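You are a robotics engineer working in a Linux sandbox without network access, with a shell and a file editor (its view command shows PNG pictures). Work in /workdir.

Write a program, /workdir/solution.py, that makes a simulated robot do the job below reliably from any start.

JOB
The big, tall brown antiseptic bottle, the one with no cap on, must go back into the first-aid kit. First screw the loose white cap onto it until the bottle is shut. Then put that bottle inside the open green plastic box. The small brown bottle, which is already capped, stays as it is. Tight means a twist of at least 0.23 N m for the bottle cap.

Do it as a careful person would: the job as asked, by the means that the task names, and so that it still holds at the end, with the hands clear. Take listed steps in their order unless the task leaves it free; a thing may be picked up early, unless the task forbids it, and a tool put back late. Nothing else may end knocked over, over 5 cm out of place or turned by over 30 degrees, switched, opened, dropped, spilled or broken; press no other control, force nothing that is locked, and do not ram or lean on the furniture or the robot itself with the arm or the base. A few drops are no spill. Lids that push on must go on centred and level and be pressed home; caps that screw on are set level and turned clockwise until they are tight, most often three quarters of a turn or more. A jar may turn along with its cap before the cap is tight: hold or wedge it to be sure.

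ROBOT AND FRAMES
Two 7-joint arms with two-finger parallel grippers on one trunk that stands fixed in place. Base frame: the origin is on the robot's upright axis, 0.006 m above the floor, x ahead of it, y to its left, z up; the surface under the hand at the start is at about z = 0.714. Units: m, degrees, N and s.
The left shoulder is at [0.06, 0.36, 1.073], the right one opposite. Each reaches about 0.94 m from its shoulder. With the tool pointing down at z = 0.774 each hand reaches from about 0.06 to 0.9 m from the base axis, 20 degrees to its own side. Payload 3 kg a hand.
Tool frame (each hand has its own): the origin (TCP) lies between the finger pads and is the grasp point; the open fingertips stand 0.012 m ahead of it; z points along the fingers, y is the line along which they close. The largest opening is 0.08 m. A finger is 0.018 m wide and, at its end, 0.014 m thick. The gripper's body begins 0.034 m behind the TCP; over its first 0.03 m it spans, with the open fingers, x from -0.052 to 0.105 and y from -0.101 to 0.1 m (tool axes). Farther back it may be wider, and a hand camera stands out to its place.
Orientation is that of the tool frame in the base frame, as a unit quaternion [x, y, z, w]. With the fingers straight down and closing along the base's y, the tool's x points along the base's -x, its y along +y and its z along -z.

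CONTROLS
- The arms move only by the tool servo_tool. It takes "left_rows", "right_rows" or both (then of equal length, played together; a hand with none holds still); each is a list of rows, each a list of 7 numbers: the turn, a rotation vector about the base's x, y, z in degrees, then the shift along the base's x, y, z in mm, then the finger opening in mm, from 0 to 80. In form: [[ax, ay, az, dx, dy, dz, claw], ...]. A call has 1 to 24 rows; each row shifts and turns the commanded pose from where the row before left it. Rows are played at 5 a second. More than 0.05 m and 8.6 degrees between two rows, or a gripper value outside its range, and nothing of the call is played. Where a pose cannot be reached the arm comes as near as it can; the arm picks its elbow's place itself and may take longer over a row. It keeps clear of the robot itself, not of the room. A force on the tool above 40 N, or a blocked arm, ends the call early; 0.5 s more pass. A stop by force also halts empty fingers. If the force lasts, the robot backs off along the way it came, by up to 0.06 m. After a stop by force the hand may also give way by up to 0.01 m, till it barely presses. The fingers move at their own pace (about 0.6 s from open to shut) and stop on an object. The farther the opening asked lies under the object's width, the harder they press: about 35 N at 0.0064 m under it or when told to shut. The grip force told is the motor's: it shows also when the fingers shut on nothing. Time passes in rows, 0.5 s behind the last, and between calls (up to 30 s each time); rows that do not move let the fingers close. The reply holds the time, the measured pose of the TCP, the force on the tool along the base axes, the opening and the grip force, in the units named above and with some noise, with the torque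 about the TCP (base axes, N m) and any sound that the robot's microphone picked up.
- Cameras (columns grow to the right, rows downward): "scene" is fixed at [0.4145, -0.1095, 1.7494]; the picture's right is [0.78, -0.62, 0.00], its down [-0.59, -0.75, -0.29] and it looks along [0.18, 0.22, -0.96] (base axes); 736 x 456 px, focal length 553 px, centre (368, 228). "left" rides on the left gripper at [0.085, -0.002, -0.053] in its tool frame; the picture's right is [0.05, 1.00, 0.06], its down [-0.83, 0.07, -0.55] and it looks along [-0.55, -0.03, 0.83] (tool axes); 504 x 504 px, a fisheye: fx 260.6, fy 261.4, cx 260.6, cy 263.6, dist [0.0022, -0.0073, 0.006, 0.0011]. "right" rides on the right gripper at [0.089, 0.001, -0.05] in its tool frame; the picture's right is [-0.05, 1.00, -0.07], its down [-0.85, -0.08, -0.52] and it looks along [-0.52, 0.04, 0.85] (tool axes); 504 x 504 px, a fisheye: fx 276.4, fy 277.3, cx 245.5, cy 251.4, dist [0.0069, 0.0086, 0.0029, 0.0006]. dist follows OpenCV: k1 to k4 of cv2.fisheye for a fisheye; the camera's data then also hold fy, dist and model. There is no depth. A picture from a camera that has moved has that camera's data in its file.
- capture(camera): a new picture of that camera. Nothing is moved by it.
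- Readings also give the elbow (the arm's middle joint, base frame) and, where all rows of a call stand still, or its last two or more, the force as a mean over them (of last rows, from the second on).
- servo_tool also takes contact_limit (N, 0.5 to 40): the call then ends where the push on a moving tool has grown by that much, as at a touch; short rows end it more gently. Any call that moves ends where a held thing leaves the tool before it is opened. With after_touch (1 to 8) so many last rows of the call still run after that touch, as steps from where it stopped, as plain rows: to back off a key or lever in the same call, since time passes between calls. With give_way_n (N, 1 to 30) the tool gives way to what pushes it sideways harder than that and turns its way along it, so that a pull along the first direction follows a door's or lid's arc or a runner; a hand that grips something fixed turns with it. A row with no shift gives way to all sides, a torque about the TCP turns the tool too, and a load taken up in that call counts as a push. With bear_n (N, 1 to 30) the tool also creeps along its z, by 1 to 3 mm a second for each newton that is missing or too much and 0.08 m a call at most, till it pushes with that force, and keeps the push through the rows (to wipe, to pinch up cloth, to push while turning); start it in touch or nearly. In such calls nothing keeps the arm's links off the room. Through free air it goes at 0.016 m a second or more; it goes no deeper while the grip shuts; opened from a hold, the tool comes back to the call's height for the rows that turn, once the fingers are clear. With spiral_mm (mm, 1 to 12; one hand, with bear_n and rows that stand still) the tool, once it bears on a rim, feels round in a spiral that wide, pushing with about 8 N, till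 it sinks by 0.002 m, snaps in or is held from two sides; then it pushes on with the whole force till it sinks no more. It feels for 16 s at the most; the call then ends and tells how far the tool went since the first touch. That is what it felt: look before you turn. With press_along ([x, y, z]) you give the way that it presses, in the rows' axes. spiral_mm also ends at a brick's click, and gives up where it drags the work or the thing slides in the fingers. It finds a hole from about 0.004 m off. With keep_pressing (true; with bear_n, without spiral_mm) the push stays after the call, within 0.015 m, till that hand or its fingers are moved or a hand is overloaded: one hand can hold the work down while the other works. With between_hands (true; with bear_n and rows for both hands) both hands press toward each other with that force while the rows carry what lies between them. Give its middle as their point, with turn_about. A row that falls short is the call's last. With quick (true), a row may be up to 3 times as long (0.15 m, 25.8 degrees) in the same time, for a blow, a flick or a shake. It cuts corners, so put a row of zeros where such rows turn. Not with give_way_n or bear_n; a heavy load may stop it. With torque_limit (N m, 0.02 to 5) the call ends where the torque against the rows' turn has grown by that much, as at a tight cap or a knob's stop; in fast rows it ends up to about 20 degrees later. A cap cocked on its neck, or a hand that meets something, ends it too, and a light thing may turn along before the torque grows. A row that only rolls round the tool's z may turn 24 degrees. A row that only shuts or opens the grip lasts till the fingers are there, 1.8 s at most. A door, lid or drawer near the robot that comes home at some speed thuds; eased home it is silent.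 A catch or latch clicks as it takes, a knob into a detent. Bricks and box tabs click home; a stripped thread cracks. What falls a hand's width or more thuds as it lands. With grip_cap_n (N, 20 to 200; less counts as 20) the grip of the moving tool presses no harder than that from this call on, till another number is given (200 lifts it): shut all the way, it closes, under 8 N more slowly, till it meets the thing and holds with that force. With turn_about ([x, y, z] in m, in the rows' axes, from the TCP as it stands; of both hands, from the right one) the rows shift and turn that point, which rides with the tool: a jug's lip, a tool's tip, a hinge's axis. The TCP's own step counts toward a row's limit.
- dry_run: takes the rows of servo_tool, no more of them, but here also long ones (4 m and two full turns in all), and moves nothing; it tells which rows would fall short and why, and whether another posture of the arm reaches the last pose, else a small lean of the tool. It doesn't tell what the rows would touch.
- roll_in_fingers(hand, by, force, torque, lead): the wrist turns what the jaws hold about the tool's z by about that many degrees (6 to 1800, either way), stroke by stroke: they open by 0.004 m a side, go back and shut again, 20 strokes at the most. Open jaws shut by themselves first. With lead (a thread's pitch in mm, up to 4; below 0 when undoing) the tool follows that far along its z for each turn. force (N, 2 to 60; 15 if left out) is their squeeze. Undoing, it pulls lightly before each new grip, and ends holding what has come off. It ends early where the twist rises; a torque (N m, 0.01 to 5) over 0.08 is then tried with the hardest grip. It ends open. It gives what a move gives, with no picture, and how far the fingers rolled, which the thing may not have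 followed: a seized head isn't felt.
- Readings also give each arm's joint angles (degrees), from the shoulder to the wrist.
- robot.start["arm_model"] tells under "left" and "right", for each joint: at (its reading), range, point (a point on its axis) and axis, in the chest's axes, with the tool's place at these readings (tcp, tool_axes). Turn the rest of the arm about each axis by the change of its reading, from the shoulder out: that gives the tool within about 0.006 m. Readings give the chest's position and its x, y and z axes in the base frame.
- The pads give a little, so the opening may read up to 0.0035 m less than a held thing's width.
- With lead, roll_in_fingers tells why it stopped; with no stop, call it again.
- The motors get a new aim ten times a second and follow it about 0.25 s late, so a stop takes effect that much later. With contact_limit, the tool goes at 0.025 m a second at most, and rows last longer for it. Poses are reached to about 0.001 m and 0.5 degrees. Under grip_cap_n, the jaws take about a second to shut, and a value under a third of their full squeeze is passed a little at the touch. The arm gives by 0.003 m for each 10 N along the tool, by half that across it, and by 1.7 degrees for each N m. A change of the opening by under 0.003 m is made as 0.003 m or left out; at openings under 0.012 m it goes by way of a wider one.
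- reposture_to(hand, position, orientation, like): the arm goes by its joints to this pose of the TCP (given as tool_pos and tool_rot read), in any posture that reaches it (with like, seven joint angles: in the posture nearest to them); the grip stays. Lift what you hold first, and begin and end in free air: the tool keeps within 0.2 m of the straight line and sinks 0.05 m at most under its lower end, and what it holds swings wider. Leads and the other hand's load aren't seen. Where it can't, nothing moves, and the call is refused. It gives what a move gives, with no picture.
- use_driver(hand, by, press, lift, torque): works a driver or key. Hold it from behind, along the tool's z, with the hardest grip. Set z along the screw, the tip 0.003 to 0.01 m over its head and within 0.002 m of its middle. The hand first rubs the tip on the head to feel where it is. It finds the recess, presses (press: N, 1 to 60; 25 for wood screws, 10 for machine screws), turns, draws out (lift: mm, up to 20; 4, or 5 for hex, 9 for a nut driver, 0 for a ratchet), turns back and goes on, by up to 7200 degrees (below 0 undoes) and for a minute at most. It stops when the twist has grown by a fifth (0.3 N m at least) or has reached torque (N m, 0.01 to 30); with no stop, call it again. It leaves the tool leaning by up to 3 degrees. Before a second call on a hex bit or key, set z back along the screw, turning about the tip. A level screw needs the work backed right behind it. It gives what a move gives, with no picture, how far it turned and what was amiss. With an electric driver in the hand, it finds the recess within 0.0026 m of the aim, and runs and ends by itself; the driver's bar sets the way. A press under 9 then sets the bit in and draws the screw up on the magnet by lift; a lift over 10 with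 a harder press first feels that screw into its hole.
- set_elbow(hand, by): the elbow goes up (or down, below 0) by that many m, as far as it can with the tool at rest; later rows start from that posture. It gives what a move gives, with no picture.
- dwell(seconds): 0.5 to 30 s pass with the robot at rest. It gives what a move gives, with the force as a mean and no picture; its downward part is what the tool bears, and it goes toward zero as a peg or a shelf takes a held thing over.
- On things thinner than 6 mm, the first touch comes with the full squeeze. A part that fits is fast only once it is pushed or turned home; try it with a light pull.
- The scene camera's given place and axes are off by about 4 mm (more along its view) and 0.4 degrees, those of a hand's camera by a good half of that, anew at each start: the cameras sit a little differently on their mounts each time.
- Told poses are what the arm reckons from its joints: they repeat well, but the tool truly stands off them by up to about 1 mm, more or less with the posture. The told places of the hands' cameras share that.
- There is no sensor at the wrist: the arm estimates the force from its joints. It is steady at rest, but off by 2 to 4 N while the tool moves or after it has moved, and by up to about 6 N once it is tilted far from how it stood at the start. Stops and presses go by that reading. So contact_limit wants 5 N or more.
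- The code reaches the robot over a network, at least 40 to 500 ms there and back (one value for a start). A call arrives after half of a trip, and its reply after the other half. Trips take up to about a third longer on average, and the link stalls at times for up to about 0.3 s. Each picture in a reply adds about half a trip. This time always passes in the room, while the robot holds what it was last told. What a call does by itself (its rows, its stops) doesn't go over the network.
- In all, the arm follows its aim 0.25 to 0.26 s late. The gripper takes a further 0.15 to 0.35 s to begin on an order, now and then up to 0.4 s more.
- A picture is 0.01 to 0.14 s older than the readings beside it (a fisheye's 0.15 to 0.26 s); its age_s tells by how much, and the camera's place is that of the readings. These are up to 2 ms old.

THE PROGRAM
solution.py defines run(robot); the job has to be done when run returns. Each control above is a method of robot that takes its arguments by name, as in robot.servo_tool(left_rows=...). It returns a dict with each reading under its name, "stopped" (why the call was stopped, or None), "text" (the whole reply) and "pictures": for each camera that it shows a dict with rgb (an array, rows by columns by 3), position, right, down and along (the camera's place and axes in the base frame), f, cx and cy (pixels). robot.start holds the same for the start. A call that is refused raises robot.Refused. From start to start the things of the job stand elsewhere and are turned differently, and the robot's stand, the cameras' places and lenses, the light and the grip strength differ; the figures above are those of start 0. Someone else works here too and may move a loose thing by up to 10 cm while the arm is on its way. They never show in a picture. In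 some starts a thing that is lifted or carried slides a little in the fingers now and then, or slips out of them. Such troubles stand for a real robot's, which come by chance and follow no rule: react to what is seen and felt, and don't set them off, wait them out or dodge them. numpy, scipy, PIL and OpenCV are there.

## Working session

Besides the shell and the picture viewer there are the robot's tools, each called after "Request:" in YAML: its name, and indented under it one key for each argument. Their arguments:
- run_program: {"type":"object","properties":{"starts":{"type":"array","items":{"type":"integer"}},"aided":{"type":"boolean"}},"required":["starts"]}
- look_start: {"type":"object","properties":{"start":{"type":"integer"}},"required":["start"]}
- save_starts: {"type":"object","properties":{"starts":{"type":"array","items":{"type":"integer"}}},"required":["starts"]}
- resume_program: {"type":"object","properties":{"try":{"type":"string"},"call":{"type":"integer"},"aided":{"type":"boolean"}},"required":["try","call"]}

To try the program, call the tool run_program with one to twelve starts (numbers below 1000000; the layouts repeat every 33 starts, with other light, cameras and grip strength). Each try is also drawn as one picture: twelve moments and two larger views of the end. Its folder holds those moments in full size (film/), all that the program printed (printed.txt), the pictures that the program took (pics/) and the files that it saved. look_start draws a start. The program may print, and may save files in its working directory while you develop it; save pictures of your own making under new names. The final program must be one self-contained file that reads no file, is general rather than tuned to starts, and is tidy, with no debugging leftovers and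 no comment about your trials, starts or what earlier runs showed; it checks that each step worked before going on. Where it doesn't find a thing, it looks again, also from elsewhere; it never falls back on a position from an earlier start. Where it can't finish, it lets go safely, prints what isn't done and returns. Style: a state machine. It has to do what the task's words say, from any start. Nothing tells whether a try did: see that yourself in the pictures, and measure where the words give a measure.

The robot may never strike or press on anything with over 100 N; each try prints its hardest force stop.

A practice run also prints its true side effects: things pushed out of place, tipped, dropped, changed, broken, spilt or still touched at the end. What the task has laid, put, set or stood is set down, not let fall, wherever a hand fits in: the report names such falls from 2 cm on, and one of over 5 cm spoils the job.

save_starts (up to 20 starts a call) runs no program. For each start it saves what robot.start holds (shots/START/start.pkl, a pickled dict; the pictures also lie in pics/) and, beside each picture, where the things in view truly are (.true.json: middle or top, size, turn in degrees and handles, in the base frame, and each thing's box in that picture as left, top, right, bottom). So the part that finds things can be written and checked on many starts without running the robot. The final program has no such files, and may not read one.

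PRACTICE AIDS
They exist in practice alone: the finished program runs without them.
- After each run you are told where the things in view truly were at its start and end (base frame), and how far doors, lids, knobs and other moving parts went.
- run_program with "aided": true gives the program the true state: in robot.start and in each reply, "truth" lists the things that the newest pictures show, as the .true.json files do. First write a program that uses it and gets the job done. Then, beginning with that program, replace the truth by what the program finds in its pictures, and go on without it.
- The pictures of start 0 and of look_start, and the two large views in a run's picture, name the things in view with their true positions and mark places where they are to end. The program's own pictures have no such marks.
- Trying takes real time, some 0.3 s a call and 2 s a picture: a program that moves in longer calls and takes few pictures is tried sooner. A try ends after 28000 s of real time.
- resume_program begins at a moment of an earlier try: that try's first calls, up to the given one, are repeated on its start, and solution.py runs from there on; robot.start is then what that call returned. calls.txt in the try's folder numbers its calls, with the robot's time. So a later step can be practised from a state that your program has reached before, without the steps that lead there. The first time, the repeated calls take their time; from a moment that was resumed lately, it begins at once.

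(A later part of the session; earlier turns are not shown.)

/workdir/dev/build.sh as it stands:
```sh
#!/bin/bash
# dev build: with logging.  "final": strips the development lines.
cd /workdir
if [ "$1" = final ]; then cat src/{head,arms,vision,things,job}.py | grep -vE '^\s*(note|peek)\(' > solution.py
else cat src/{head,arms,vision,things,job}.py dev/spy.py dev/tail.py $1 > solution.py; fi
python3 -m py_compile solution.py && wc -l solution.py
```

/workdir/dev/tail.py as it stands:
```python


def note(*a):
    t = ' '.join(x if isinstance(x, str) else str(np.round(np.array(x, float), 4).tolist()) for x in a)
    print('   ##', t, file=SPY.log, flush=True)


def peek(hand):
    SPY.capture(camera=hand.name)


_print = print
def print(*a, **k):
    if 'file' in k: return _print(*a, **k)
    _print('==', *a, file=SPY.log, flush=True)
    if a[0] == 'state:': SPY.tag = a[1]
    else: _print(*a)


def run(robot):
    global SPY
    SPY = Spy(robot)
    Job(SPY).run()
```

Request:
run_program:
  starts: [3001,3004,3005,3006]

```text
start 3001: the program ran to its end; ended at 460 s after 266 calls; force stops 0; side effects: none; picture: runs/040_start3001/film.png
truly, at the start (base frame, m): antiseptic bottle middle [0.454, -0.034, 0.786], turned -107.0 degrees; first-aid box middle [0.766, 0.092, 0.757], turned -88.0 degrees; tape spool middle [0.707, 0.229, 0.732], turned -88.0 degrees; tablet strip middle [0.648, 0.204, 0.722], turned 6.0 degrees; eye drop carton middle [0.747, 0.224, 0.735], turned -90.0 degrees; tablet strip middle [0.657, -0.071, 0.733], turned -121.0 degrees; short tablet strip middle [0.702, 0.147, 0.737], turned 91.0 degrees; bottle cap middle [0.682, 0.132, 0.735], turned 2.0 degrees; plaster pack middle [0.648, -0.064, 0.725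], turned -121.0 degrees; cotton wool wad middle [0.726, 0.18, 0.728]; bottle cap middle [0.503, 0.122, 0.73], turned -113.0 degrees; antiseptic bottle middle [0.684, 0.089, 0.735], turned 2.0 degrees; cut tablet strip middle [0.715, 0.12, 0.725], turned -88.0 degrees; tube cap middle [0.75, -0.078, 0.73], turned 8.0 degrees; cotton bud pouch middle [0.823, 0.22, 0.727]
truly, at the end (base frame, m): antiseptic bottle middle [0.769, 0.125, 0.789], turned -179.0 degrees; first-aid box middle [0.766, 0.092, 0.757], turned -88.0 degrees; bottle cap middle [0.769, 0.125, 0.848], turned 158.0 degrees; tablet strip middle [0.648, 0.204, 0.722], turned 6.0 degrees; tape spool middle [0.707, 0.229, 0.732], turned -88.0 degrees; eye drop carton middle [0.747, 0.224, 0.735], turned -90.0 degrees; short tablet strip middle [0.702, 0.147, 0.737], turned 91.0 degrees; bottle cap middle [0.682, 0.132, 0.735], turned 2.0 degrees; cotton wool wad middle [0.726, 0.18, 0.728]
The load has slipped out of the right hand.
The load has slipped out of the left hand.
The cap took a twist of 0.41 N m.
Done: the bottle is shut and in the box.

start 3004: the program ran to its end; ended at 391 s after 205 calls; force stops 0; side effects: none; picture: runs/040_start3004/film.png
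truly, at the start (base frame, m): antiseptic bottle middle [0.613, 0.268, 0.783], turned -161.0 degrees; first-aid box middle [0.84, 0.183, 0.754], turned -83.0 degrees; tablet strip middle [0.774, 0.002, 0.73], turned -74.0 degrees; plaster pack middle [0.764, 0.0, 0.722], turned -75.0 degrees; bottle cap middle [0.555, 0.194, 0.727], turned -91.0 degrees; tube cap middle [0.841, 0.012, 0.727], turned 13.0 degrees; ointment tube middle [0.833, 0.048, 0.722], turned 13.0 degrees; antiseptic bottle middle [0.759, 0.174, 0.732], turned 7.0 degrees; crepe bandage middle [0.883, 0.064, 0.738]; medicine spoon middle [0.817, 0.128, 0.723], turned -81.0 degrees; bottle cap middle [0.753, 0.216, 0.732], turned 7.0 degrees; vitamin strip middle [0.82, 0.167, 0.722], turned -82.0 degrees; empty foil wrapper middle [0.847, 0.153, 0.726], its own corners [[0.814, 0.155, 0.725], [0.827, 0.127, 0.726], [0.88, 0.15, 0.725], [0.867, 0.179, 0.724]], 100% lying open; tablet strip middle [0.713, 0.285, 0.719], turned 11.0 degrees; cut tablet strip middle [0.787, 0.206, 0.722], turned -83.0 degrees; short tablet strip middle [0.772, 0.233, 0.735], turned 97.0 degrees
truly, at the end (base frame, m): antiseptic bottle middle [0.841, 0.216, 0.786], turned -173.0 degrees; first-aid box middle [0.84, 0.183, 0.754], turned -83.0 degrees; bottle cap middle [0.841, 0.216, 0.845], turned -172.0 degrees; tablet strip middle [0.713, 0.285, 0.719], turned 11.0 degrees; bottle cap middle [0.753, 0.216, 0.732], turned 7.0 degrees; tape spool middle [0.77, 0.315, 0.729], turned -83.0 degrees; short tablet strip middle [0.772, 0.233, 0.735], turned 97.0 degrees
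The cap took a twist of 0.42 N m.
Done: the bottle is shut and in the box.

start 3005: the program ran to its end; ended at 782 s after 442 calls; force stops 0; side effects: none; picture: runs/040_start3005/film.png
truly, at the start (base frame, m): antiseptic bottle middle [0.464, -0.092, 0.792], turned -167.0 degrees; first-aid box middle [0.775, 0.028, 0.763], turned -90.0 degrees; bottle cap middle [0.499, 0.063, 0.736], turned -46.0 degrees; tablet strip middle [0.663, 0.146, 0.729], turned 3.0 degrees; tablet strip middle [0.646, -0.119, 0.739], turned -79.0 degrees; plaster pack middle [0.636, -0.12, 0.731], turned -79.0 degrees; bottle cap middle [0.694, 0.072, 0.741], turned 0.0 degrees; tape spool middle [0.723, 0.168, 0.74], turned -91.0 degrees; short tablet strip middle [0.714, 0.086, 0.744], turned 89.0 degrees; cotton wool wad middle [0.74, 0.119, 0.735]; antiseptic bottle middle [0.694, 0.029, 0.741], turned 0.0 degrees; tube cap middle [0.754, -0.145, 0.737], turned 5.0 degrees; eye drop carton middle [0.763, 0.161, 0.74], turned -93.0 degrees; cut tablet strip middle [0.726, 0.058, 0.731], turned -90.0 degrees; ointment tube middle [0.75, -0.105, 0.732], turned 5.0 degrees; crepe bandage middle [0.802, -0.096, 0.748]
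truly, at the end (base frame, m): antiseptic bottle middle [0.782, 0.062, 0.795], turned 179.0 degrees; first-aid box middle [0.775, 0.028, 0.763], turned -90.0 degrees; bottle cap middle [0.782, 0.062, 0.854], turned -138.0 degrees; tablet strip middle [0.663, 0.146, 0.729], turned 3.0 degrees; tape spool middle [0.723, 0.168, 0.74], turned -91.0 degrees
The load has slipped out of the right hand.
The cap took a twist of 0.39 N m.
The load has slipped out of the left hand.
The load has slipped out of the right hand.
The load has slipped out of the right hand.
Done: the bottle is shut and in the box.

start 3006: the program ran to its end; ended at 642 s after 437 calls; force stops 0; side effects: none; picture: runs/040_start3006/film.png
truly, at the start (base frame, m): antiseptic bottle middle [0.573, -0.061, 0.795], turned 99.0 degrees; first-aid box middle [0.82, 0.016, 0.766], turned -85.0 degrees; bottle cap middle [0.555, 0.044, 0.74], turned -31.0 degrees; tablet strip middle [0.696, 0.121, 0.732], turned 9.0 degrees
truly, at the end (base frame, m): antiseptic bottle middle [0.823, 0.05, 0.798], turned 5.0 degrees; first-aid box middle [0.82, 0.016, 0.766], turned -85.0 degrees; bottle cap middle [0.823, 0.05, 0.857], turned 177.0 degrees; tablet strip middle [0.696, 0.121, 0.732], turned 9.0 degrees
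The load has slipped out of the left hand.
The cap took a twist of 0.37 N m.
The load has slipped out of the left hand.
Done: the bottle is shut and in the box.
```

```bash
cd /workdir; dev/st.sh runs/040_*; sed -n '/state: stow_bottle/,$p' runs/040_start3005/log.txt | sed -n '/state: raise_bottle/,/state: check_bottle/p' | cut -c1-230 | head -40
```

```text
3001: F stand_bottle DROP check_bottle H seat_cap DROP check_cap H seat_cap (z1 s2) check_seat (8.1) screw_cap [0,2,0,7,2,34,41] check_shut (4.1) END
3004: F S H seat_cap (z-1 s0) check_seat (7.4) screw_cap [-2,-1,1,2,0,42] check_shut (3.2) END
3005: F stand_bottle DROP check_bottle S H seat_cap (z-1 s-1) check_seat (7.5) screw_cap [-3,6,-2,11,2,28,40] check_shut (3.6) choose_berth pick_bottle stow_bottle DROP check_bottle find_bottle fetch_bottle DROP find_bottle fetch_bottle DROP find_bottle fetch_bottle find_bottle raise_bottle check_bottle S END
3006: F S H seat_cap DROP check_cap find_cap clear_cap S clear_cap fetch_cap check_cap clear_cap tip_cap check_cap S H seat_cap (z-1 s0) check_seat (8.1) screw_cap [0,0,-2,5,0,28,37] check_shut (3.7) choose_berth pick_bottle stow_bottle DROP check_bottle END
== state: raise_bottle
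342 605.0 servo l {} [0.4033, 0.0898, 0.9598] F [-0.5, -0.4, -1.0] Tz 0.31 0.0 w 0.0797 0.1 q [27, -9, 10, 147, 2, 42, 16] 
343 608.0 servo l {} [0.5605, 0.3006, 1.1196] F [-0.8, -1.9, -0.4] Tz 0.02 -0.02 w 0.0797 0.0 q [21, -9, -13, 121, -2, 67, -81] 
344 dry ['left_rows'] every row is in reach
345 610.6 servo l {} [0.5215, 0.128, 0.9567] F [-0.5, -0.2, -1.1] Tz 0.25 0.0 w 0.0797 0.1 q [29, 8, -8, 125, 22, 57, -130] 
346 612.3 servo l {} [0.521, 0.1271, 0.82] F [-1.3, -2.5, 0.6] Tz 0.06 0.03 w 0.0797 0.0 q [30, 24, -7, 126, 31, 43, -139] 
347 613.7 servo l {} [0.5108, 0.1185, 0.7714] F [0.5, -0.7, 0.4] Tz 0.17 0.03 w 0.0528 0.0 q [29, 30, -4, 125, 35, 37, -142] 
348 616.0 servo l {'contact': 12} [0.5036, 0.1112, 0.7435] F [-1.8, -0.7, 0.3] Tz 0.19 0.01 w 0.0528 0.1 q [30, 33, -4, 124, 38, 35, -144] 
349 617.5 servo l {'grip_ca': 200} [0.5037, 0.1112, 0.7437] F [-1.8, -0.6, 0.3] Tz 0.19 0.03 w 0.0329 0.2 q [30, 33, -4, 124, 38, 35, -144] 
350 619.2 servo l {'grip_ca': 20} [0.5038, 0.1112, 0.7437] F [-1.7, -0.8, 0.2] Tz 0.2 0.03 w 0.0226 20.4 q [30, 33, -4, 124, 38, 35, -144] 
351 620.7 servo l {'grip_ca': 200} [0.5037, 0.1112, 0.7437] F [-1.8, -0.6, 0.3] Tz 0.2 0.02 w 0.0223 33.9 q [30, 33, -4, 124, 38, 35, -144] 
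352 622.1 servo l {} [0.4975, 0.106, 0.7777] F [-0.3, 0.1, -2.4] Tz 0.04 -0.01 w 0.0223 33.6 q [44, 27, -12, 132, 26, 24, -128] 
353 623.4 servo l {} [0.4852, 0.0953, 0.806] F [0.1, -0.4, -2.2] Tz 0.06 0.03 w 0.0223 32.9 q [66, 24, -30, 138, 7, 18, -105] 
354 624.6 servo l {} [0.4678, 0.0792, 0.8297] F [-0.2, 1.0, -1.7] Tz -0.09 0.0 w 0.0223 33.3 q [95, 29, -52, 140, -6, 20, -84] 
355 625.9 servo l {} [0.4465, 0.06, 0.8458] F [3.0, 1.8, -1.4] Tz 0.16 0.02 w 0.0223 33.5 q [113, 39, -63, 139, -12, 27, -71] 
356 627.3 servo l {} [0.4226, 0.0381, 0.8547] F [1.0, 0.9, -2.3] Tz 0.01 -0.01 w 0.0223 33.3 q [125, 50, -65, 135, -13, 37, -63] 
357 628.6 servo l {} [0.3982, 0.0163, 0.854] F [2.1, 2.0, -0.8] Tz -0.19 -0.08 w 0.0223 32.9 q [130, 60, -63, 129, -14, 49, -56] 
358 629.7 servo l {} [0.3981, 0.0161, 0.854] F [1.9, 2.2, -0.9] Tz -0.26 -0.08 w 0.0223 32.9 q [130, 60, -63, 129, -14, 49, -56] 
359 630.9 servo l {'contact': 8} [0.398, 0.016, 0.8513] F [2.0, 1.8, 1.4] Tz -0.11 -0.08 w 0.0223 32.9 q [130, 61, -63, 129, -14, 49, -56] 
360 632.4 servo l {'grip_ca': 200} [0.398, 0.0161, 0.8512] F [2.1, 2.0, 0.1] Tz -0.1 -0.07 w 0.0463 0.0 q [130, 61, -63, 129, -14, 49, -56] 
361 634.1 servo l {} [0.3564, -0.0222, 0.872] F [1.8, 2.4, -0.6] Tz -0.16 -0.06 w 0.0463 0.1 q [134, 58, -63, 125, -14, 57, -56] 
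362 635.5 servo l {} [0.3565, -0.0223, 0.9603] F [1.0, 0.6, -1.5] Tz 0.0 -0.01 w 0.0799 0.1 q [142, 51, -74, 127, -18, 62, -62] 
363 638.8 servo l {} [0.5608, 0.3004, 1.1204] F [-1.5, -0.8, -1.4] Tz 0.06 -0.01 w 0.0799 0.0 q [134, 14, -131, 121, 11, 68, -92] 
364 643.9 repos l {} [0.5602, 0.2997, 1.1197] F [-0.2, -0.5, 0.1] Tz -0.09 0.05 w 0.0799 0.1 q [7, -9, 0, 122, 0, 67, -82] 
== state: check_bottle
```

```bash
cd /workdir && rm -rf dev/src_v4 && cp -r src dev/src_v4 && dev/build.sh final && awk 'length>120' solution.py; python3 dev/lint.py | grep -v "unused local"; grep -nE "note\(|peek\(|open\(|pickle" solution.py
```

```text
1261 solution.py
unused []
self attrs undefined {'_replace'}
```

Request:
run_program:
  starts: [4002,4003,4004,4005,4006,4007,4008,4009,4010,4011,4012,4013]

```text
start 4002: the program ran to its end; ended at 306 s after 208 calls; force stops 0; side effects: none; picture: runs/041_start4002/film.png
truly, at the start (base frame, m): antiseptic bottle middle [0.384, -0.036, 0.785], turned -1.0 degrees; first-aid box middle [0.836, -0.025, 0.756], turned -95.0 degrees; tablet strip middle [0.694, -0.149, 0.732], turned -63.0 degrees; plaster pack middle [0.685, -0.153, 0.725], turned -63.0 degrees; bottle cap middle [0.586, 0.041, 0.73], turned -102.0 degrees; ointment tube middle [0.8, -0.155, 0.725], turned 1.0 degrees; antiseptic bottle middle [0.754, -0.017, 0.735], turned -5.0 degrees; tablet strip middle [0.733, 0.101, 0.722], turned -1.0 degrees; crepe bandage middle [0.853, -0.15, 0.741]; medicine spoon middle [0.801, -0.074, 0.726], turned -93.0 degrees; bottle cap middle [0.758, 0.026, 0.735], turned -5.0 degrees; tape spool middle [0.794, 0.118, 0.732], turned -95.0 degrees; vitamin strip middle [0.812, -0.037, 0.725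], turned -94.0 degrees; short tablet strip middle [0.779, 0.038, 0.737], turned 85.0 degrees; empty foil wrapper middle [0.836, -0.056, 0.729], its own corners [[0.805, -0.047, 0.728], [0.811, -0.077, 0.729], [0.868, -0.065, 0.728], [0.861, -0.035, 0.728]], 100% lying open
truly, at the end (base frame, m): antiseptic bottle middle [0.843, 0.009, 0.788], turned 174.0 degrees; first-aid box middle [0.836, -0.025, 0.756], turned -95.0 degrees
state: prepare
state: find_box
state: find_table
state: plan
state: find_cap
state: plan
state: find_bottle
state: plan
state: choose_spots
state: plan
state: stand_bottle
state: check_bottle
state: plan
state: hold_bottle
state: measure_mouth
state: pick_cap
state: seat_cap
state: check_seat
state: screw_cap
The cap took a twist of 0.44 N m.
state: check_shut
state: choose_berth
state: pick_bottle
state: stow_bottle
state: check_stowed
state: finish
Done: the bottle is shut and in the box.

start 4003: the program ran to its end; ended at 528 s after 349 calls; force stops 0; side effects: none; picture: runs/041_start4003/film.png
truly, at the start (base frame, m): antiseptic bottle middle [0.457, -0.269, 0.794], turned -124.0 degrees; first-aid box middle [0.825, 0.01, 0.765], turned -95.0 degrees; bottle cap middle [0.554, 0.079, 0.739], turned -138.0 degrees; plaster pack middle [0.688, -0.148, 0.734], turned -42.0 degrees; tablet strip middle [0.695, -0.141, 0.742], turned -41.0 degrees; tube cap middle [0.791, -0.159, 0.739], turned 1.0 degrees
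truly, at the end (base frame, m): antiseptic bottle middle [0.833, 0.043, 0.797], turned 174.0 degrees; first-aid box middle [0.825, 0.01, 0.765], turned -95.0 degrees
state: prepare
state: find_box
state: find_table
state: plan
state: find_cap
state: plan
state: find_bottle
state: plan
state: choose_spots
state: plan
state: stand_bottle
state: check_bottle
state: plan
state: hold_bottle
state: measure_mouth
state: pick_cap
state: seat_cap
The load has slipped out of the left hand.
state: check_cap
state: plan
state: clear_cap
state: fetch_cap
state: check_cap
state: plan
state: clear_cap
state: tip_cap
state: check_cap
state: plan
state: clear_cap
state: tip_cap
state: check_cap
state: plan
state: hold_bottle
state: measure_mouth
state: pick_cap
state: seat_cap
state: check_seat
state: screw_cap
The cap took a twist of 0.39 N m.
state: check_shut
state: choose_berth
state: pick_bottle
state: stow_bottle
state: check_stowed
state: finish
Done: the bottle is shut and in the box.

start 4004: the program ran to its end; ended at 474 s after 356 calls; force stops 0; side effects: none; picture: runs/041_start4004/film.png
truly, at the start (base frame, m): antiseptic bottle middle [0.372, -0.224, 0.781], turned 17.0 degrees; first-aid box middle [0.775, 0.074, 0.752], turned -89.0 degrees; bottle cap middle [0.512, 0.128, 0.726], turned -93.0 degrees; tablet strip middle [0.661, 0.19, 0.718], turned 4.0 degrees; bottle cap middle [0.693, 0.117, 0.731], turned 1.0 degrees; short tablet strip middle [0.713, 0.132, 0.734], turned 90.0 degrees; antiseptic bottle middle [0.693, 0.074, 0.731], turned 1.0 degrees; tape spool middle [0.721, 0.213, 0.728], turned -90.0 degrees; cotton wool wad middle [0.737, 0.159, 0.724]; cut tablet strip middle [0.726, 0.103, 0.721], turned -89.0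 degrees; eye drop carton middle [0.76, 0.207, 0.731], turned -92.0 degrees; vitamin strip middle [0.753, 0.06, 0.721], turned -89.0 degrees; tablet strip middle [0.649, -0.063, 0.728], turned -125.0 degrees; plaster pack middle [0.642, -0.057, 0.721], turned -126.0 degrees; medicine spoon middle [0.745, 0.022, 0.722], turned -88.0 degrees; empty foil wrapper middle [0.779, 0.043, 0.724], its own corners [[0.746, 0.049, 0.724], [0.755, 0.02, 0.725], [0.811, 0.037, 0.724], [0.802, 0.066, 0.723]], 100% lying open
truly, at the end (base frame, m): antiseptic bottle middle [0.782, 0.109, 0.784], turned 1.0 degrees; first-aid box middle [0.775, 0.074, 0.752], turned -89.0 degrees; bottle cap middle [0.782, 0.109, 0.843], turned 158.0 degrees; tablet strip middle [0.661, 0.19, 0.718], turned 4.0 degrees; tape spool middle [0.721, 0.213, 0.728], turned -90.0 degrees; eye drop carton middle [0.76, 0.207, 0.731], turned -92.0 degrees; short tablet strip middle [0.713, 0.132, 0.734], turned 90.0 degrees; bottle cap middle [0.693, 0.117, 0.731], turned 1.0 degrees
state: prepare
state: find_box
state: find_table
state: plan
state: find_cap
state: plan
state: find_bottle
state: plan
state: choose_spots
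state: plan
state: stand_bottle
state: check_bottle
state: plan
state: hold_bottle
state: measure_mouth
state: pick_cap
state: seat_cap
The load has slipped out of the left hand.
state: check_cap
state: plan
state: clear_cap
state: tip_cap
state: check_cap
state: plan
state: hold_bottle
state: measure_mouth
state: pick_cap
state: seat_cap
The load has slipped out of the left hand.
state: check_cap
state: plan
state: hold_bottle
state: measure_mouth
state: pick_cap
state: seat_cap
state: check_seat
state: screw_cap
The cap took a twist of 0.39 N m.
state: check_shut
state: choose_berth
state: pick_bottle
state: stow_bottle
state: check_stowed
state: finish
Done: the bottle is shut and in the box.

start 4005: the program ran to its end; ended at 384 s after 261 calls; force stops 0; side effects: none; picture: runs/041_start4005/film.png
truly, at the start (base frame, m): antiseptic bottle middle [0.411, -0.164, 0.785], turned 131.0 degrees; first-aid box middle [0.835, 0.087, 0.756], turned -87.0 degrees; bottle cap middle [0.555, 0.115, 0.729], turned -42.0 degrees; bottle cap middle [0.751, 0.127, 0.734], turned 3.0 degrees; tablet strip middle [0.717, 0.199, 0.721], turned 6.0 degrees; short tablet strip middle [0.771, 0.142, 0.737], turned 92.0 degrees; antiseptic bottle middle [0.753, 0.084, 0.734], turned 3.0 degrees; tape spool middle [0.776, 0.224, 0.731], turned -88.0 degrees; cotton wool wad middle [0.794, 0.174, 0.728]; cut tablet strip middle [0.784, 0.115, 0.724], turned -87.0 degrees; eye drop carton middle [0.816, 0.219, 0.733], turned -90.0 degrees; tablet strip middle [0.708, -0.037, 0.731], turned -107.0 degrees; plaster pack middle [0.699, -0.033, 0.724], turned -107.0 degrees; vitamin strip middle [0.813, 0.073, 0.725], turned -87.0 degrees; medicine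 spoon middle [0.807, 0.034, 0.725], turned -86.0 degrees; tube cap middle [0.822, -0.086, 0.729], turned 8.0 degrees
truly, at the end (base frame, m): antiseptic bottle middle [0.839, 0.123, 0.788], turned 3.0 degrees; first-aid box middle [0.835, 0.087, 0.756], turned -87.0 degrees; bottle cap middle [0.839, 0.123, 0.847], turned -128.0 degrees; tablet strip middle [0.717, 0.199, 0.721], turned 6.0 degrees
state: prepare
state: find_box
state: find_table
state: plan
state: find_cap
state: plan
state: find_bottle
state: plan
state: choose_spots
state: plan
state: stand_bottle
state: check_bottle
state: plan
state: hold_bottle
state: measure_mouth
state: pick_cap
state: seat_cap
state: check_seat
state: screw_cap
The cap took a twist of 0.36 N m.
state: check_shut
state: choose_berth
state: pick_bottle
state: stow_bottle
The load has slipped out of the left hand.
state: check_bottle
state: plan
state: choose_berth
state: pick_bottle
state: stow_bottle
state: check_stowed
state: finish
Done: the bottle is shut and in the box.

start 4006: the program ran to its end; ended at 287 s after 201 calls; force stops 0; side effects: none; picture: runs/041_start4006/film.png
truly, at the start (base frame, m): antiseptic bottle middle [0.533, -0.229, 0.795], turned -157.0 degrees; first-aid box middle [0.842, 0.02, 0.766], turned -93.0 degrees; bottle cap middle [0.569, 0.066, 0.739], turned -65.0 degrees; tablet strip middle [0.728, 0.148, 0.731], turned 3.0 degrees; bottle cap middle [0.762, 0.068, 0.744], turned -2.0 degrees; short tablet strip middle [0.783, 0.081, 0.746], turned 87.0 degrees; antiseptic bottle middle [0.76, 0.025, 0.744], turned -2.0 degrees; tape spool middle [0.795, 0.162, 0.742], turned -93.0 degrees; cotton wool wad middle [0.809, 0.11, 0.737]
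truly, at the end (base frame, m): antiseptic bottle middle [0.85, 0.055, 0.798], turned 178.0 degrees; first-aid box middle [0.842, 0.02, 0.766], turned -93.0 degrees; tablet strip middle [0.728, 0.148, 0.731], turned 3.0 degrees
state: prepare
state: find_box
state: find_table
state: plan
state: find_cap
state: plan
state: find_bottle
state: plan
state: choose_spots
state: plan
state: stand_bottle
state: check_bottle
state: plan
state: hold_bottle
state: measure_mouth
state: pick_cap
state: seat_cap
state: check_seat
state: screw_cap
The cap took a twist of 0.40 N m.
state: check_shut
state: choose_berth
state: pick_bottle
state: stow_bottle
state: check_stowed
state: finish
Done: the bottle is shut and in the box.

start 4007: the program ran to its end; ended at 294 s after 202 calls; force stops 0; side effects: none; picture: runs/041_start4007/film.png
truly, at the start (base frame, m): antiseptic bottle middle [0.489, 0.083, 0.787], turned 76.0 degrees; first-aid box middle [0.833, -0.032, 0.758], turned -94.0 degrees; tablet strip middle [0.716, -0.164, 0.734], turned -108.0 degrees; plaster pack middle [0.706, -0.16, 0.726], turned -108.0 degrees; bottle cap middle [0.567, 0.037, 0.732], turned -36.0 degrees; antiseptic bottle middle [0.751, -0.026, 0.737], turned -4.0 degrees; tube cap middle [0.801, -0.202, 0.732], turned 2.0 degrees; ointment tube middle [0.8, -0.163, 0.727], turned 2.0 degrees; medicine spoon middle [0.799, -0.082, 0.728], turned -92.0 degrees; tablet strip middle [0.728, 0.092, 0.724], turned 0.0 degrees; tape spool middle [0.789, 0.111, 0.735], turned -94.0 degrees; bottle cap middle [0.754, 0.017, 0.736], turned -4.0 degrees; crepe bandage middle [0.852, -0.157, 0.743]; vitamin strip middle [0.81, -0.044, 0.727], turned -93.0 degrees;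 short tablet strip middle [0.775, 0.03, 0.739], turned 86.0 degrees; cut tablet strip middle [0.785, 0.001, 0.727], turned -94.0 degrees
truly, at the end (base frame, m): antiseptic bottle middle [0.839, 0.002, 0.79], turned -3.0 degrees; first-aid box middle [0.833, -0.032, 0.758], turned -94.0 degrees
state: prepare
state: find_box
state: find_table
state: plan
state: find_cap
state: plan
state: find_bottle
state: plan
state: choose_spots
state: plan
state: stand_bottle
state: check_bottle
state: plan
state: hold_bottle
state: measure_mouth
state: pick_cap
state: seat_cap
state: check_seat
state: screw_cap
The cap took a twist of 0.44 N m.
state: check_shut
state: choose_berth
state: pick_bottle
state: stow_bottle
state: check_stowed
state: finish
Done: the bottle is shut and in the box.

start 4008: the program ran to its end; ended at 379 s after 242 calls; force stops 0; side effects: none; picture: runs/041_start4008/film.png
truly, at the start (base frame, m): antiseptic bottle middle [0.644, -0.067, 0.778], turned 105.0 degrees; first-aid box middle [0.803, -0.052, 0.749], turned -95.0 degrees; bottle cap middle [0.549, 0.024, 0.723], turned -148.0 degrees; tablet strip middle [0.7, 0.074, 0.715], turned -1.0 degrees; tape spool middle [0.762, 0.092, 0.726], turned -95.0 degrees; bottle cap middle [0.725, -0.001, 0.727], turned -5.0 degrees; short tablet strip middle [0.747, 0.011, 0.731], turned 85.0 degrees; eye drop carton middle [0.801, 0.082, 0.727], turned -97.0 degrees; cotton wool wad middle [0.774, 0.037, 0.721]; plaster pack middle [0.688, -0.2, 0.717], turned -89.0 degrees; tablet strip middle [0.698, -0.2, 0.725], turned -89.0 degrees; antiseptic bottle middle [0.722, -0.044, 0.728], turned -5.0 degrees; cut tablet strip middle [0.756, -0.018, 0.718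], turned -95.0 degrees; tube cap middle [0.768, -0.22, 0.723], turned 1.0 degrees; vitamin strip middle [0.78, -0.063, 0.718], turned -94.0 degrees; cotton bud pouch middle [0.875, 0.069, 0.72]
truly, at the end (base frame, m): antiseptic bottle middle [0.811, -0.017, 0.781], turned -7.0 degrees; first-aid box middle [0.803, -0.052, 0.749], turned -95.0 degrees; tablet strip middle [0.698, -0.2, 0.725], turned -89.0 degrees
state: prepare
state: find_box
state: find_table
state: plan
state: find_cap
state: plan
state: find_bottle
state: plan
state: choose_spots
state: plan
state: stand_bottle
state: check_bottle
state: plan
state: stand_bottle
state: check_bottle
state: plan
state: hold_bottle
state: measure_mouth
state: pick_cap
state: seat_cap
state: check_seat
state: screw_cap
The cap took a twist of 0.35 N m.
state: check_shut
state: choose_berth
state: pick_bottle
state: stow_bottle
state: check_stowed
state: finish
Done: the bottle is shut and in the box.

start 4009: the program ran to its end; ended at 379 s after 276 calls; force stops 0; side effects: none; picture: runs/041_start4009/film.png
truly, at the start (base frame, m): antiseptic bottle middle [0.426, -0.231, 0.777], turned -33.0 degrees; first-aid box middle [0.815, 0.018, 0.748], turned -92.0 degrees; bottle cap middle [0.564, 0.072, 0.722], turned -41.0 degrees; tablet strip middle [0.706, 0.139, 0.714], turned 1.0 degrees; bottle cap middle [0.735, 0.064, 0.727], turned -2.0 degrees; tape spool middle [0.767, 0.159, 0.725], turned -93.0 degrees; short tablet strip middle [0.756, 0.078, 0.73], turned 87.0 degrees; antiseptic bottle middle [0.733, 0.021, 0.727], turned -2.0 degrees; cotton wool wad middle [0.779, 0.101, 0.72]; eye drop carton middle [0.806, 0.151, 0.727], turned -95.0 degrees; cut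 tablet strip middle [0.767, 0.049, 0.717], turned -92.0 degrees; vitamin strip middle [0.792, 0.005, 0.717], turned -92.0 degrees
truly, at the end (base frame, m): antiseptic bottle middle [0.821, 0.052, 0.78], turned 176.0 degrees; first-aid box middle [0.815, 0.018, 0.748], turned -92.0 degrees
state: prepare
state: find_box
state: find_table
state: plan
state: find_cap
state: plan
state: find_bottle
state: plan
state: choose_spots
state: plan
state: stand_bottle
state: check_bottle
state: plan
state: hold_bottle
state: measure_mouth
state: pick_cap
state: seat_cap
The load has slipped out of the left hand.
state: check_cap
state: plan
state: hold_bottle
state: measure_mouth
state: pick_cap
state: seat_cap
state: check_seat
state: screw_cap
The cap took a twist of 0.49 N m.
state: check_shut
state: choose_berth
state: pick_bottle
state: stow_bottle
state: check_stowed
state: finish
Done: the bottle is shut and in the box.

start 4010: the program ran to its end; ended at 298 s after 202 calls; force stops 0; side effects: none; picture: runs/041_start4010/film.png
truly, at the start (base frame, m): antiseptic bottle middle [0.631, 0.104, 0.793], turned 171.0 degrees; first-aid box middle [0.862, 0.118, 0.764], turned -88.0 degrees; tablet strip middle [0.773, -0.034, 0.74], turned -82.0 degrees; plaster pack middle [0.762, -0.034, 0.732], turned -82.0 degrees; bottle cap middle [0.599, 0.157, 0.737], turned -104.0 degrees; tube cap middle [0.847, -0.052, 0.737], turned 8.0 degrees
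truly, at the end (base frame, m): antiseptic bottle middle [0.868, 0.152, 0.796], turned 1.0 degrees; first-aid box middle [0.862, 0.118, 0.764], turned -88.0 degrees; bottle cap middle [0.868, 0.152, 0.855], turned 167.0 degrees; tablet strip middle [0.745, 0.231, 0.73], turned 6.0 degrees
state: prepare
state: find_box
state: find_table
state: plan
state: find_cap
state: plan
state: find_bottle
state: plan
state: choose_spots
state: plan
state: stand_bottle
state: check_bottle
state: plan
state: hold_bottle
state: measure_mouth
state: pick_cap
state: seat_cap
state: check_seat
state: screw_cap
The cap took a twist of 0.38 N m.
state: check_shut
state: choose_berth
state: pick_bottle
state: stow_bottle
state: check_stowed
state: finish
Done: the bottle is shut and in the box.

start 4011: the program ran to its end; ended at 388 s after 243 calls; force stops 0; side effects: none; picture: runs/041_start4011/film.png
truly, at the start (base frame, m): antiseptic bottle middle [0.615, -0.032, 0.791], turned 157.0 degrees; first-aid box middle [0.857, -0.028, 0.762], turned -92.0 degrees; tablet strip middle [0.748, 0.094, 0.728], turned 1.0 degrees; bottle cap middle [0.588, 0.036, 0.736], turned -133.0 degrees; tape spool middle [0.809, 0.114, 0.739], turned -93.0 degrees; eye drop carton middle [0.849, 0.106, 0.741], turned -95.0 degrees; bottle cap middle [0.777, 0.019, 0.741], turned -2.0 degrees; short tablet strip middle [0.798, 0.033, 0.744], turned 87.0 degrees; cotton wool wad middle [0.823, 0.063, 0.735]; cut tablet strip middle [0.808, 0.004, 0.731], turned -92.0 degrees; antiseptic bottle middle [0.775, -0.024, 0.741], turned -2.0 degrees; tablet strip middle [0.714, -0.168, 0.738], turned -100.0 degrees; plaster pack middle [0.704, -0.166, 0.731], turned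 -100.0 degrees; cotton bud pouch middle [0.923, 0.096, 0.733]; vitamin strip middle [0.834, -0.04, 0.731], turned -92.0 degrees; empty foil wrapper middle [0.858, -0.059, 0.735], its own corners [[0.826, -0.051, 0.734], [0.834, -0.081, 0.735], [0.89, -0.067, 0.734], [0.883, -0.037, 0.733]], 100% lying open
truly, at the end (base frame, m): antiseptic bottle middle [0.864, 0.006, 0.794], turned -4.0 degrees; first-aid box middle [0.857, -0.028, 0.762], turned -92.0 degrees
state: prepare
state: find_box
state: find_table
state: plan
state: find_cap
state: plan
state: find_bottle
state: plan
state: choose_spots
state: plan
state: stand_bottle
state: check_bottle
state: plan
state: hold_bottle
state: measure_mouth
state: pick_cap
state: seat_cap
state: check_seat
state: screw_cap
The cap took a twist of 0.37 N m.
state: check_shut
state: choose_berth
state: pick_bottle
state: stow_bottle
The load has slipped out of the left hand.
state: check_bottle
state: plan
state: choose_berth
state: pick_bottle
state: stow_bottle
state: check_stowed
state: finish
Done: the bottle is shut and in the box.

start 4012: the program ran to its end; ended at 306 s after 206 calls; force stops 0; side effects: none; picture: runs/041_start4012/film.png
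truly, at the start (base frame, m): antiseptic bottle middle [0.529, 0.14, 0.781], turned -111.0 degrees; first-aid box middle [0.82, 0.064, 0.752], turned -86.0 degrees; bottle cap middle [0.546, 0.076, 0.725], turned -52.0 degrees; tablet strip middle [0.698, 0.171, 0.718], turned 8.0 degrees; tape spool middle [0.756, 0.199, 0.728], turned -86.0 degrees; tablet strip middle [0.72, -0.082, 0.728], turned -121.0 degrees; plaster pack middle [0.711, -0.076, 0.72], turned -121.0 degrees; bottle cap middle [0.735, 0.101, 0.73], turned 5.0 degrees; short tablet strip middle [0.755, 0.117, 0.733], turned 94.0 degrees; eye drop carton middle [0.796, 0.195, 0.73], turned -88.0 degrees; cotton wool wad middle [0.778, 0.15, 0.725]; tube cap middle [0.813, -0.108, 0.725], turned 10.0 degrees; ointment tube middle [0.806, -0.071, 0.72], turned 10.0 degrees; antiseptic bottle middle [0.738, 0.058, 0.73], turned 5.0 degrees
truly, at the end (base frame, m): antiseptic bottle middle [0.823, 0.097, 0.784], turned -177.0 degrees; first-aid box middle [0.82, 0.064, 0.752], turned -86.0 degrees; bottle cap middle [0.823, 0.097, 0.843], turned -141.0 degrees; tablet strip middle [0.698, 0.171, 0.718], turned 8.0 degrees; tape spool middle [0.756, 0.199, 0.728], turned -86.0 degrees
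state: prepare
state: find_box
state: find_table
state: plan
state: find_cap
state: plan
state: find_bottle
state: plan
state: choose_spots
state: plan
state: stand_bottle
state: check_bottle
state: plan
state: hold_bottle
state: measure_mouth
state: pick_cap
state: seat_cap
state: check_seat
state: screw_cap
The cap took a twist of 0.45 N m.
state: check_shut
state: choose_berth
state: pick_bottle
state: stow_bottle
state: check_stowed
state: finish
Done: the bottle is shut and in the box.

start 4013: the program ran to its end; ended at 344 s after 209 calls; force stops 0; side effects: none; picture: runs/041_start4013/film.png
truly, at the start (base frame, m): antiseptic bottle middle [0.372, 0.102, 0.795], turned 57.0 degrees; first-aid box middle [0.785, 0.086, 0.766], turned -86.0 degrees; tablet strip middle [0.707, -0.066, 0.742], turned -81.0 degrees; plaster pack middle [0.697, -0.066, 0.734], turned -81.0 degrees; bottle cap middle [0.514, 0.119, 0.739], turned -40.0 degrees; antiseptic bottle middle [0.704, 0.081, 0.744], turned 4.0 degrees; tube cap middle [0.777, -0.086, 0.739], turned 10.0 degrees; ointment tube middle [0.77, -0.048, 0.735], turned 10.0 degrees; bottle cap middle [0.7, 0.124, 0.744], turned 4.0 degrees; medicine spoon middle [0.759, 0.032, 0.735], turned -85.0 degrees; vitamin strip middle [0.764, 0.071, 0.735], turned -85.0 degrees; short tablet strip middle [0.72, 0.139, 0.747], turned 93.0 degrees; crepe bandage middle [0.821, -0.036, 0.751]; cut tablet strip middle [0.734, 0.112, 0.734], turned -86.0 degrees; empty foil wrapper middle [0.791, 0.055, 0.738], its own corners [[0.758, 0.059, 0.738], [0.769, 0.03, 0.738], [0.823, 0.051, 0.737], [0.812, 0.08, 0.737]], 100% lying open; tablet strip middle [0.664, 0.194, 0.732], turned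 8.0 degrees
truly, at the end (base frame, m): antiseptic bottle middle [0.79, 0.12, 0.798], turned 1.0 degrees; first-aid box middle [0.785, 0.086, 0.766], turned -86.0 degrees; bottle cap middle [0.79, 0.12, 0.857], turned -130.0 degrees; tablet strip middle [0.664, 0.194, 0.732], turned 8.0 degrees; tape spool middle [0.722, 0.221, 0.743], turned -86.0 degrees; eye drop carton middle [0.762, 0.217, 0.743], turned -88.0 degrees; short tablet strip middle [0.72, 0.139, 0.747], turned 93.0 degrees; bottle cap middle [0.7, 0.124, 0.744], turned 4.0 degrees; cotton wool wad middle [0.741, 0.166, 0.738]
state: prepare
state: find_box
state: find_table
state: plan
state: find_cap
state: plan
state: find_bottle
state: plan
state: choose_spots
state: plan
state: stand_bottle
state: check_bottle
state: plan
state: hold_bottle
state: measure_mouth
state: pick_cap
state: seat_cap
state: check_seat
state: screw_cap
The cap took a twist of 0.31 N m.
state: check_shut
state: choose_berth
state: pick_bottle
state: stow_bottle
state: check_stowed
state: finish
Done: the bottle is shut and in the box.
```

```bash
cd /workdir && cat > dev/ends.py <<'E'
import sys,glob,json,numpy as np,cv2
ims=[]
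for r in sys.argv[1:]:
    f=sorted(glob.glob(r+'/film/*.png'))[-1];im=cv2.imread(f)
    g=cv2.GaussianBlur(np.log(im.astype(np.float32)+10)@np.float32([-.3,1.3,-1]),(0,0),14)
    b=cv2.GaussianBlur(np.log(im.astype(np.float32)+10)@np.float32([-1,1,0]),(0,0),14)
    y,x=np.unravel_index((g+b).argmax(),g.shape);s=im.shape[1]/736*100
    k=110/s;a=cv2.warpAffine(im,np.float32([[k,0,110-k*x],[0,k,110-k*y]]),(220,220),flags=cv2.INTER_CUBIC)
    l=cv2.imread(sorted(glob.glob(r+'/pics/*_left.png'),key=lambda f:int(f.split('/')[-1].split('_')[0]))[-1])
    l=cv2.resize(l[130:450,92:412],(220,220))
    t=np.hstack([a,l]);cv2.putText(t,r[-4:],(3,14),0,.5,(0,255,255));ims.append(t)
ims+=[ims[0]*0]*(-len(ims)%3)
cv2.imwrite('dev/m1.png',np.vstack([np.hstack(ims[i:i+3]) for i in range(0,len(ims),3)]))
E
python3 dev/ends.py runs/041_*
```

```text
(no output)
```

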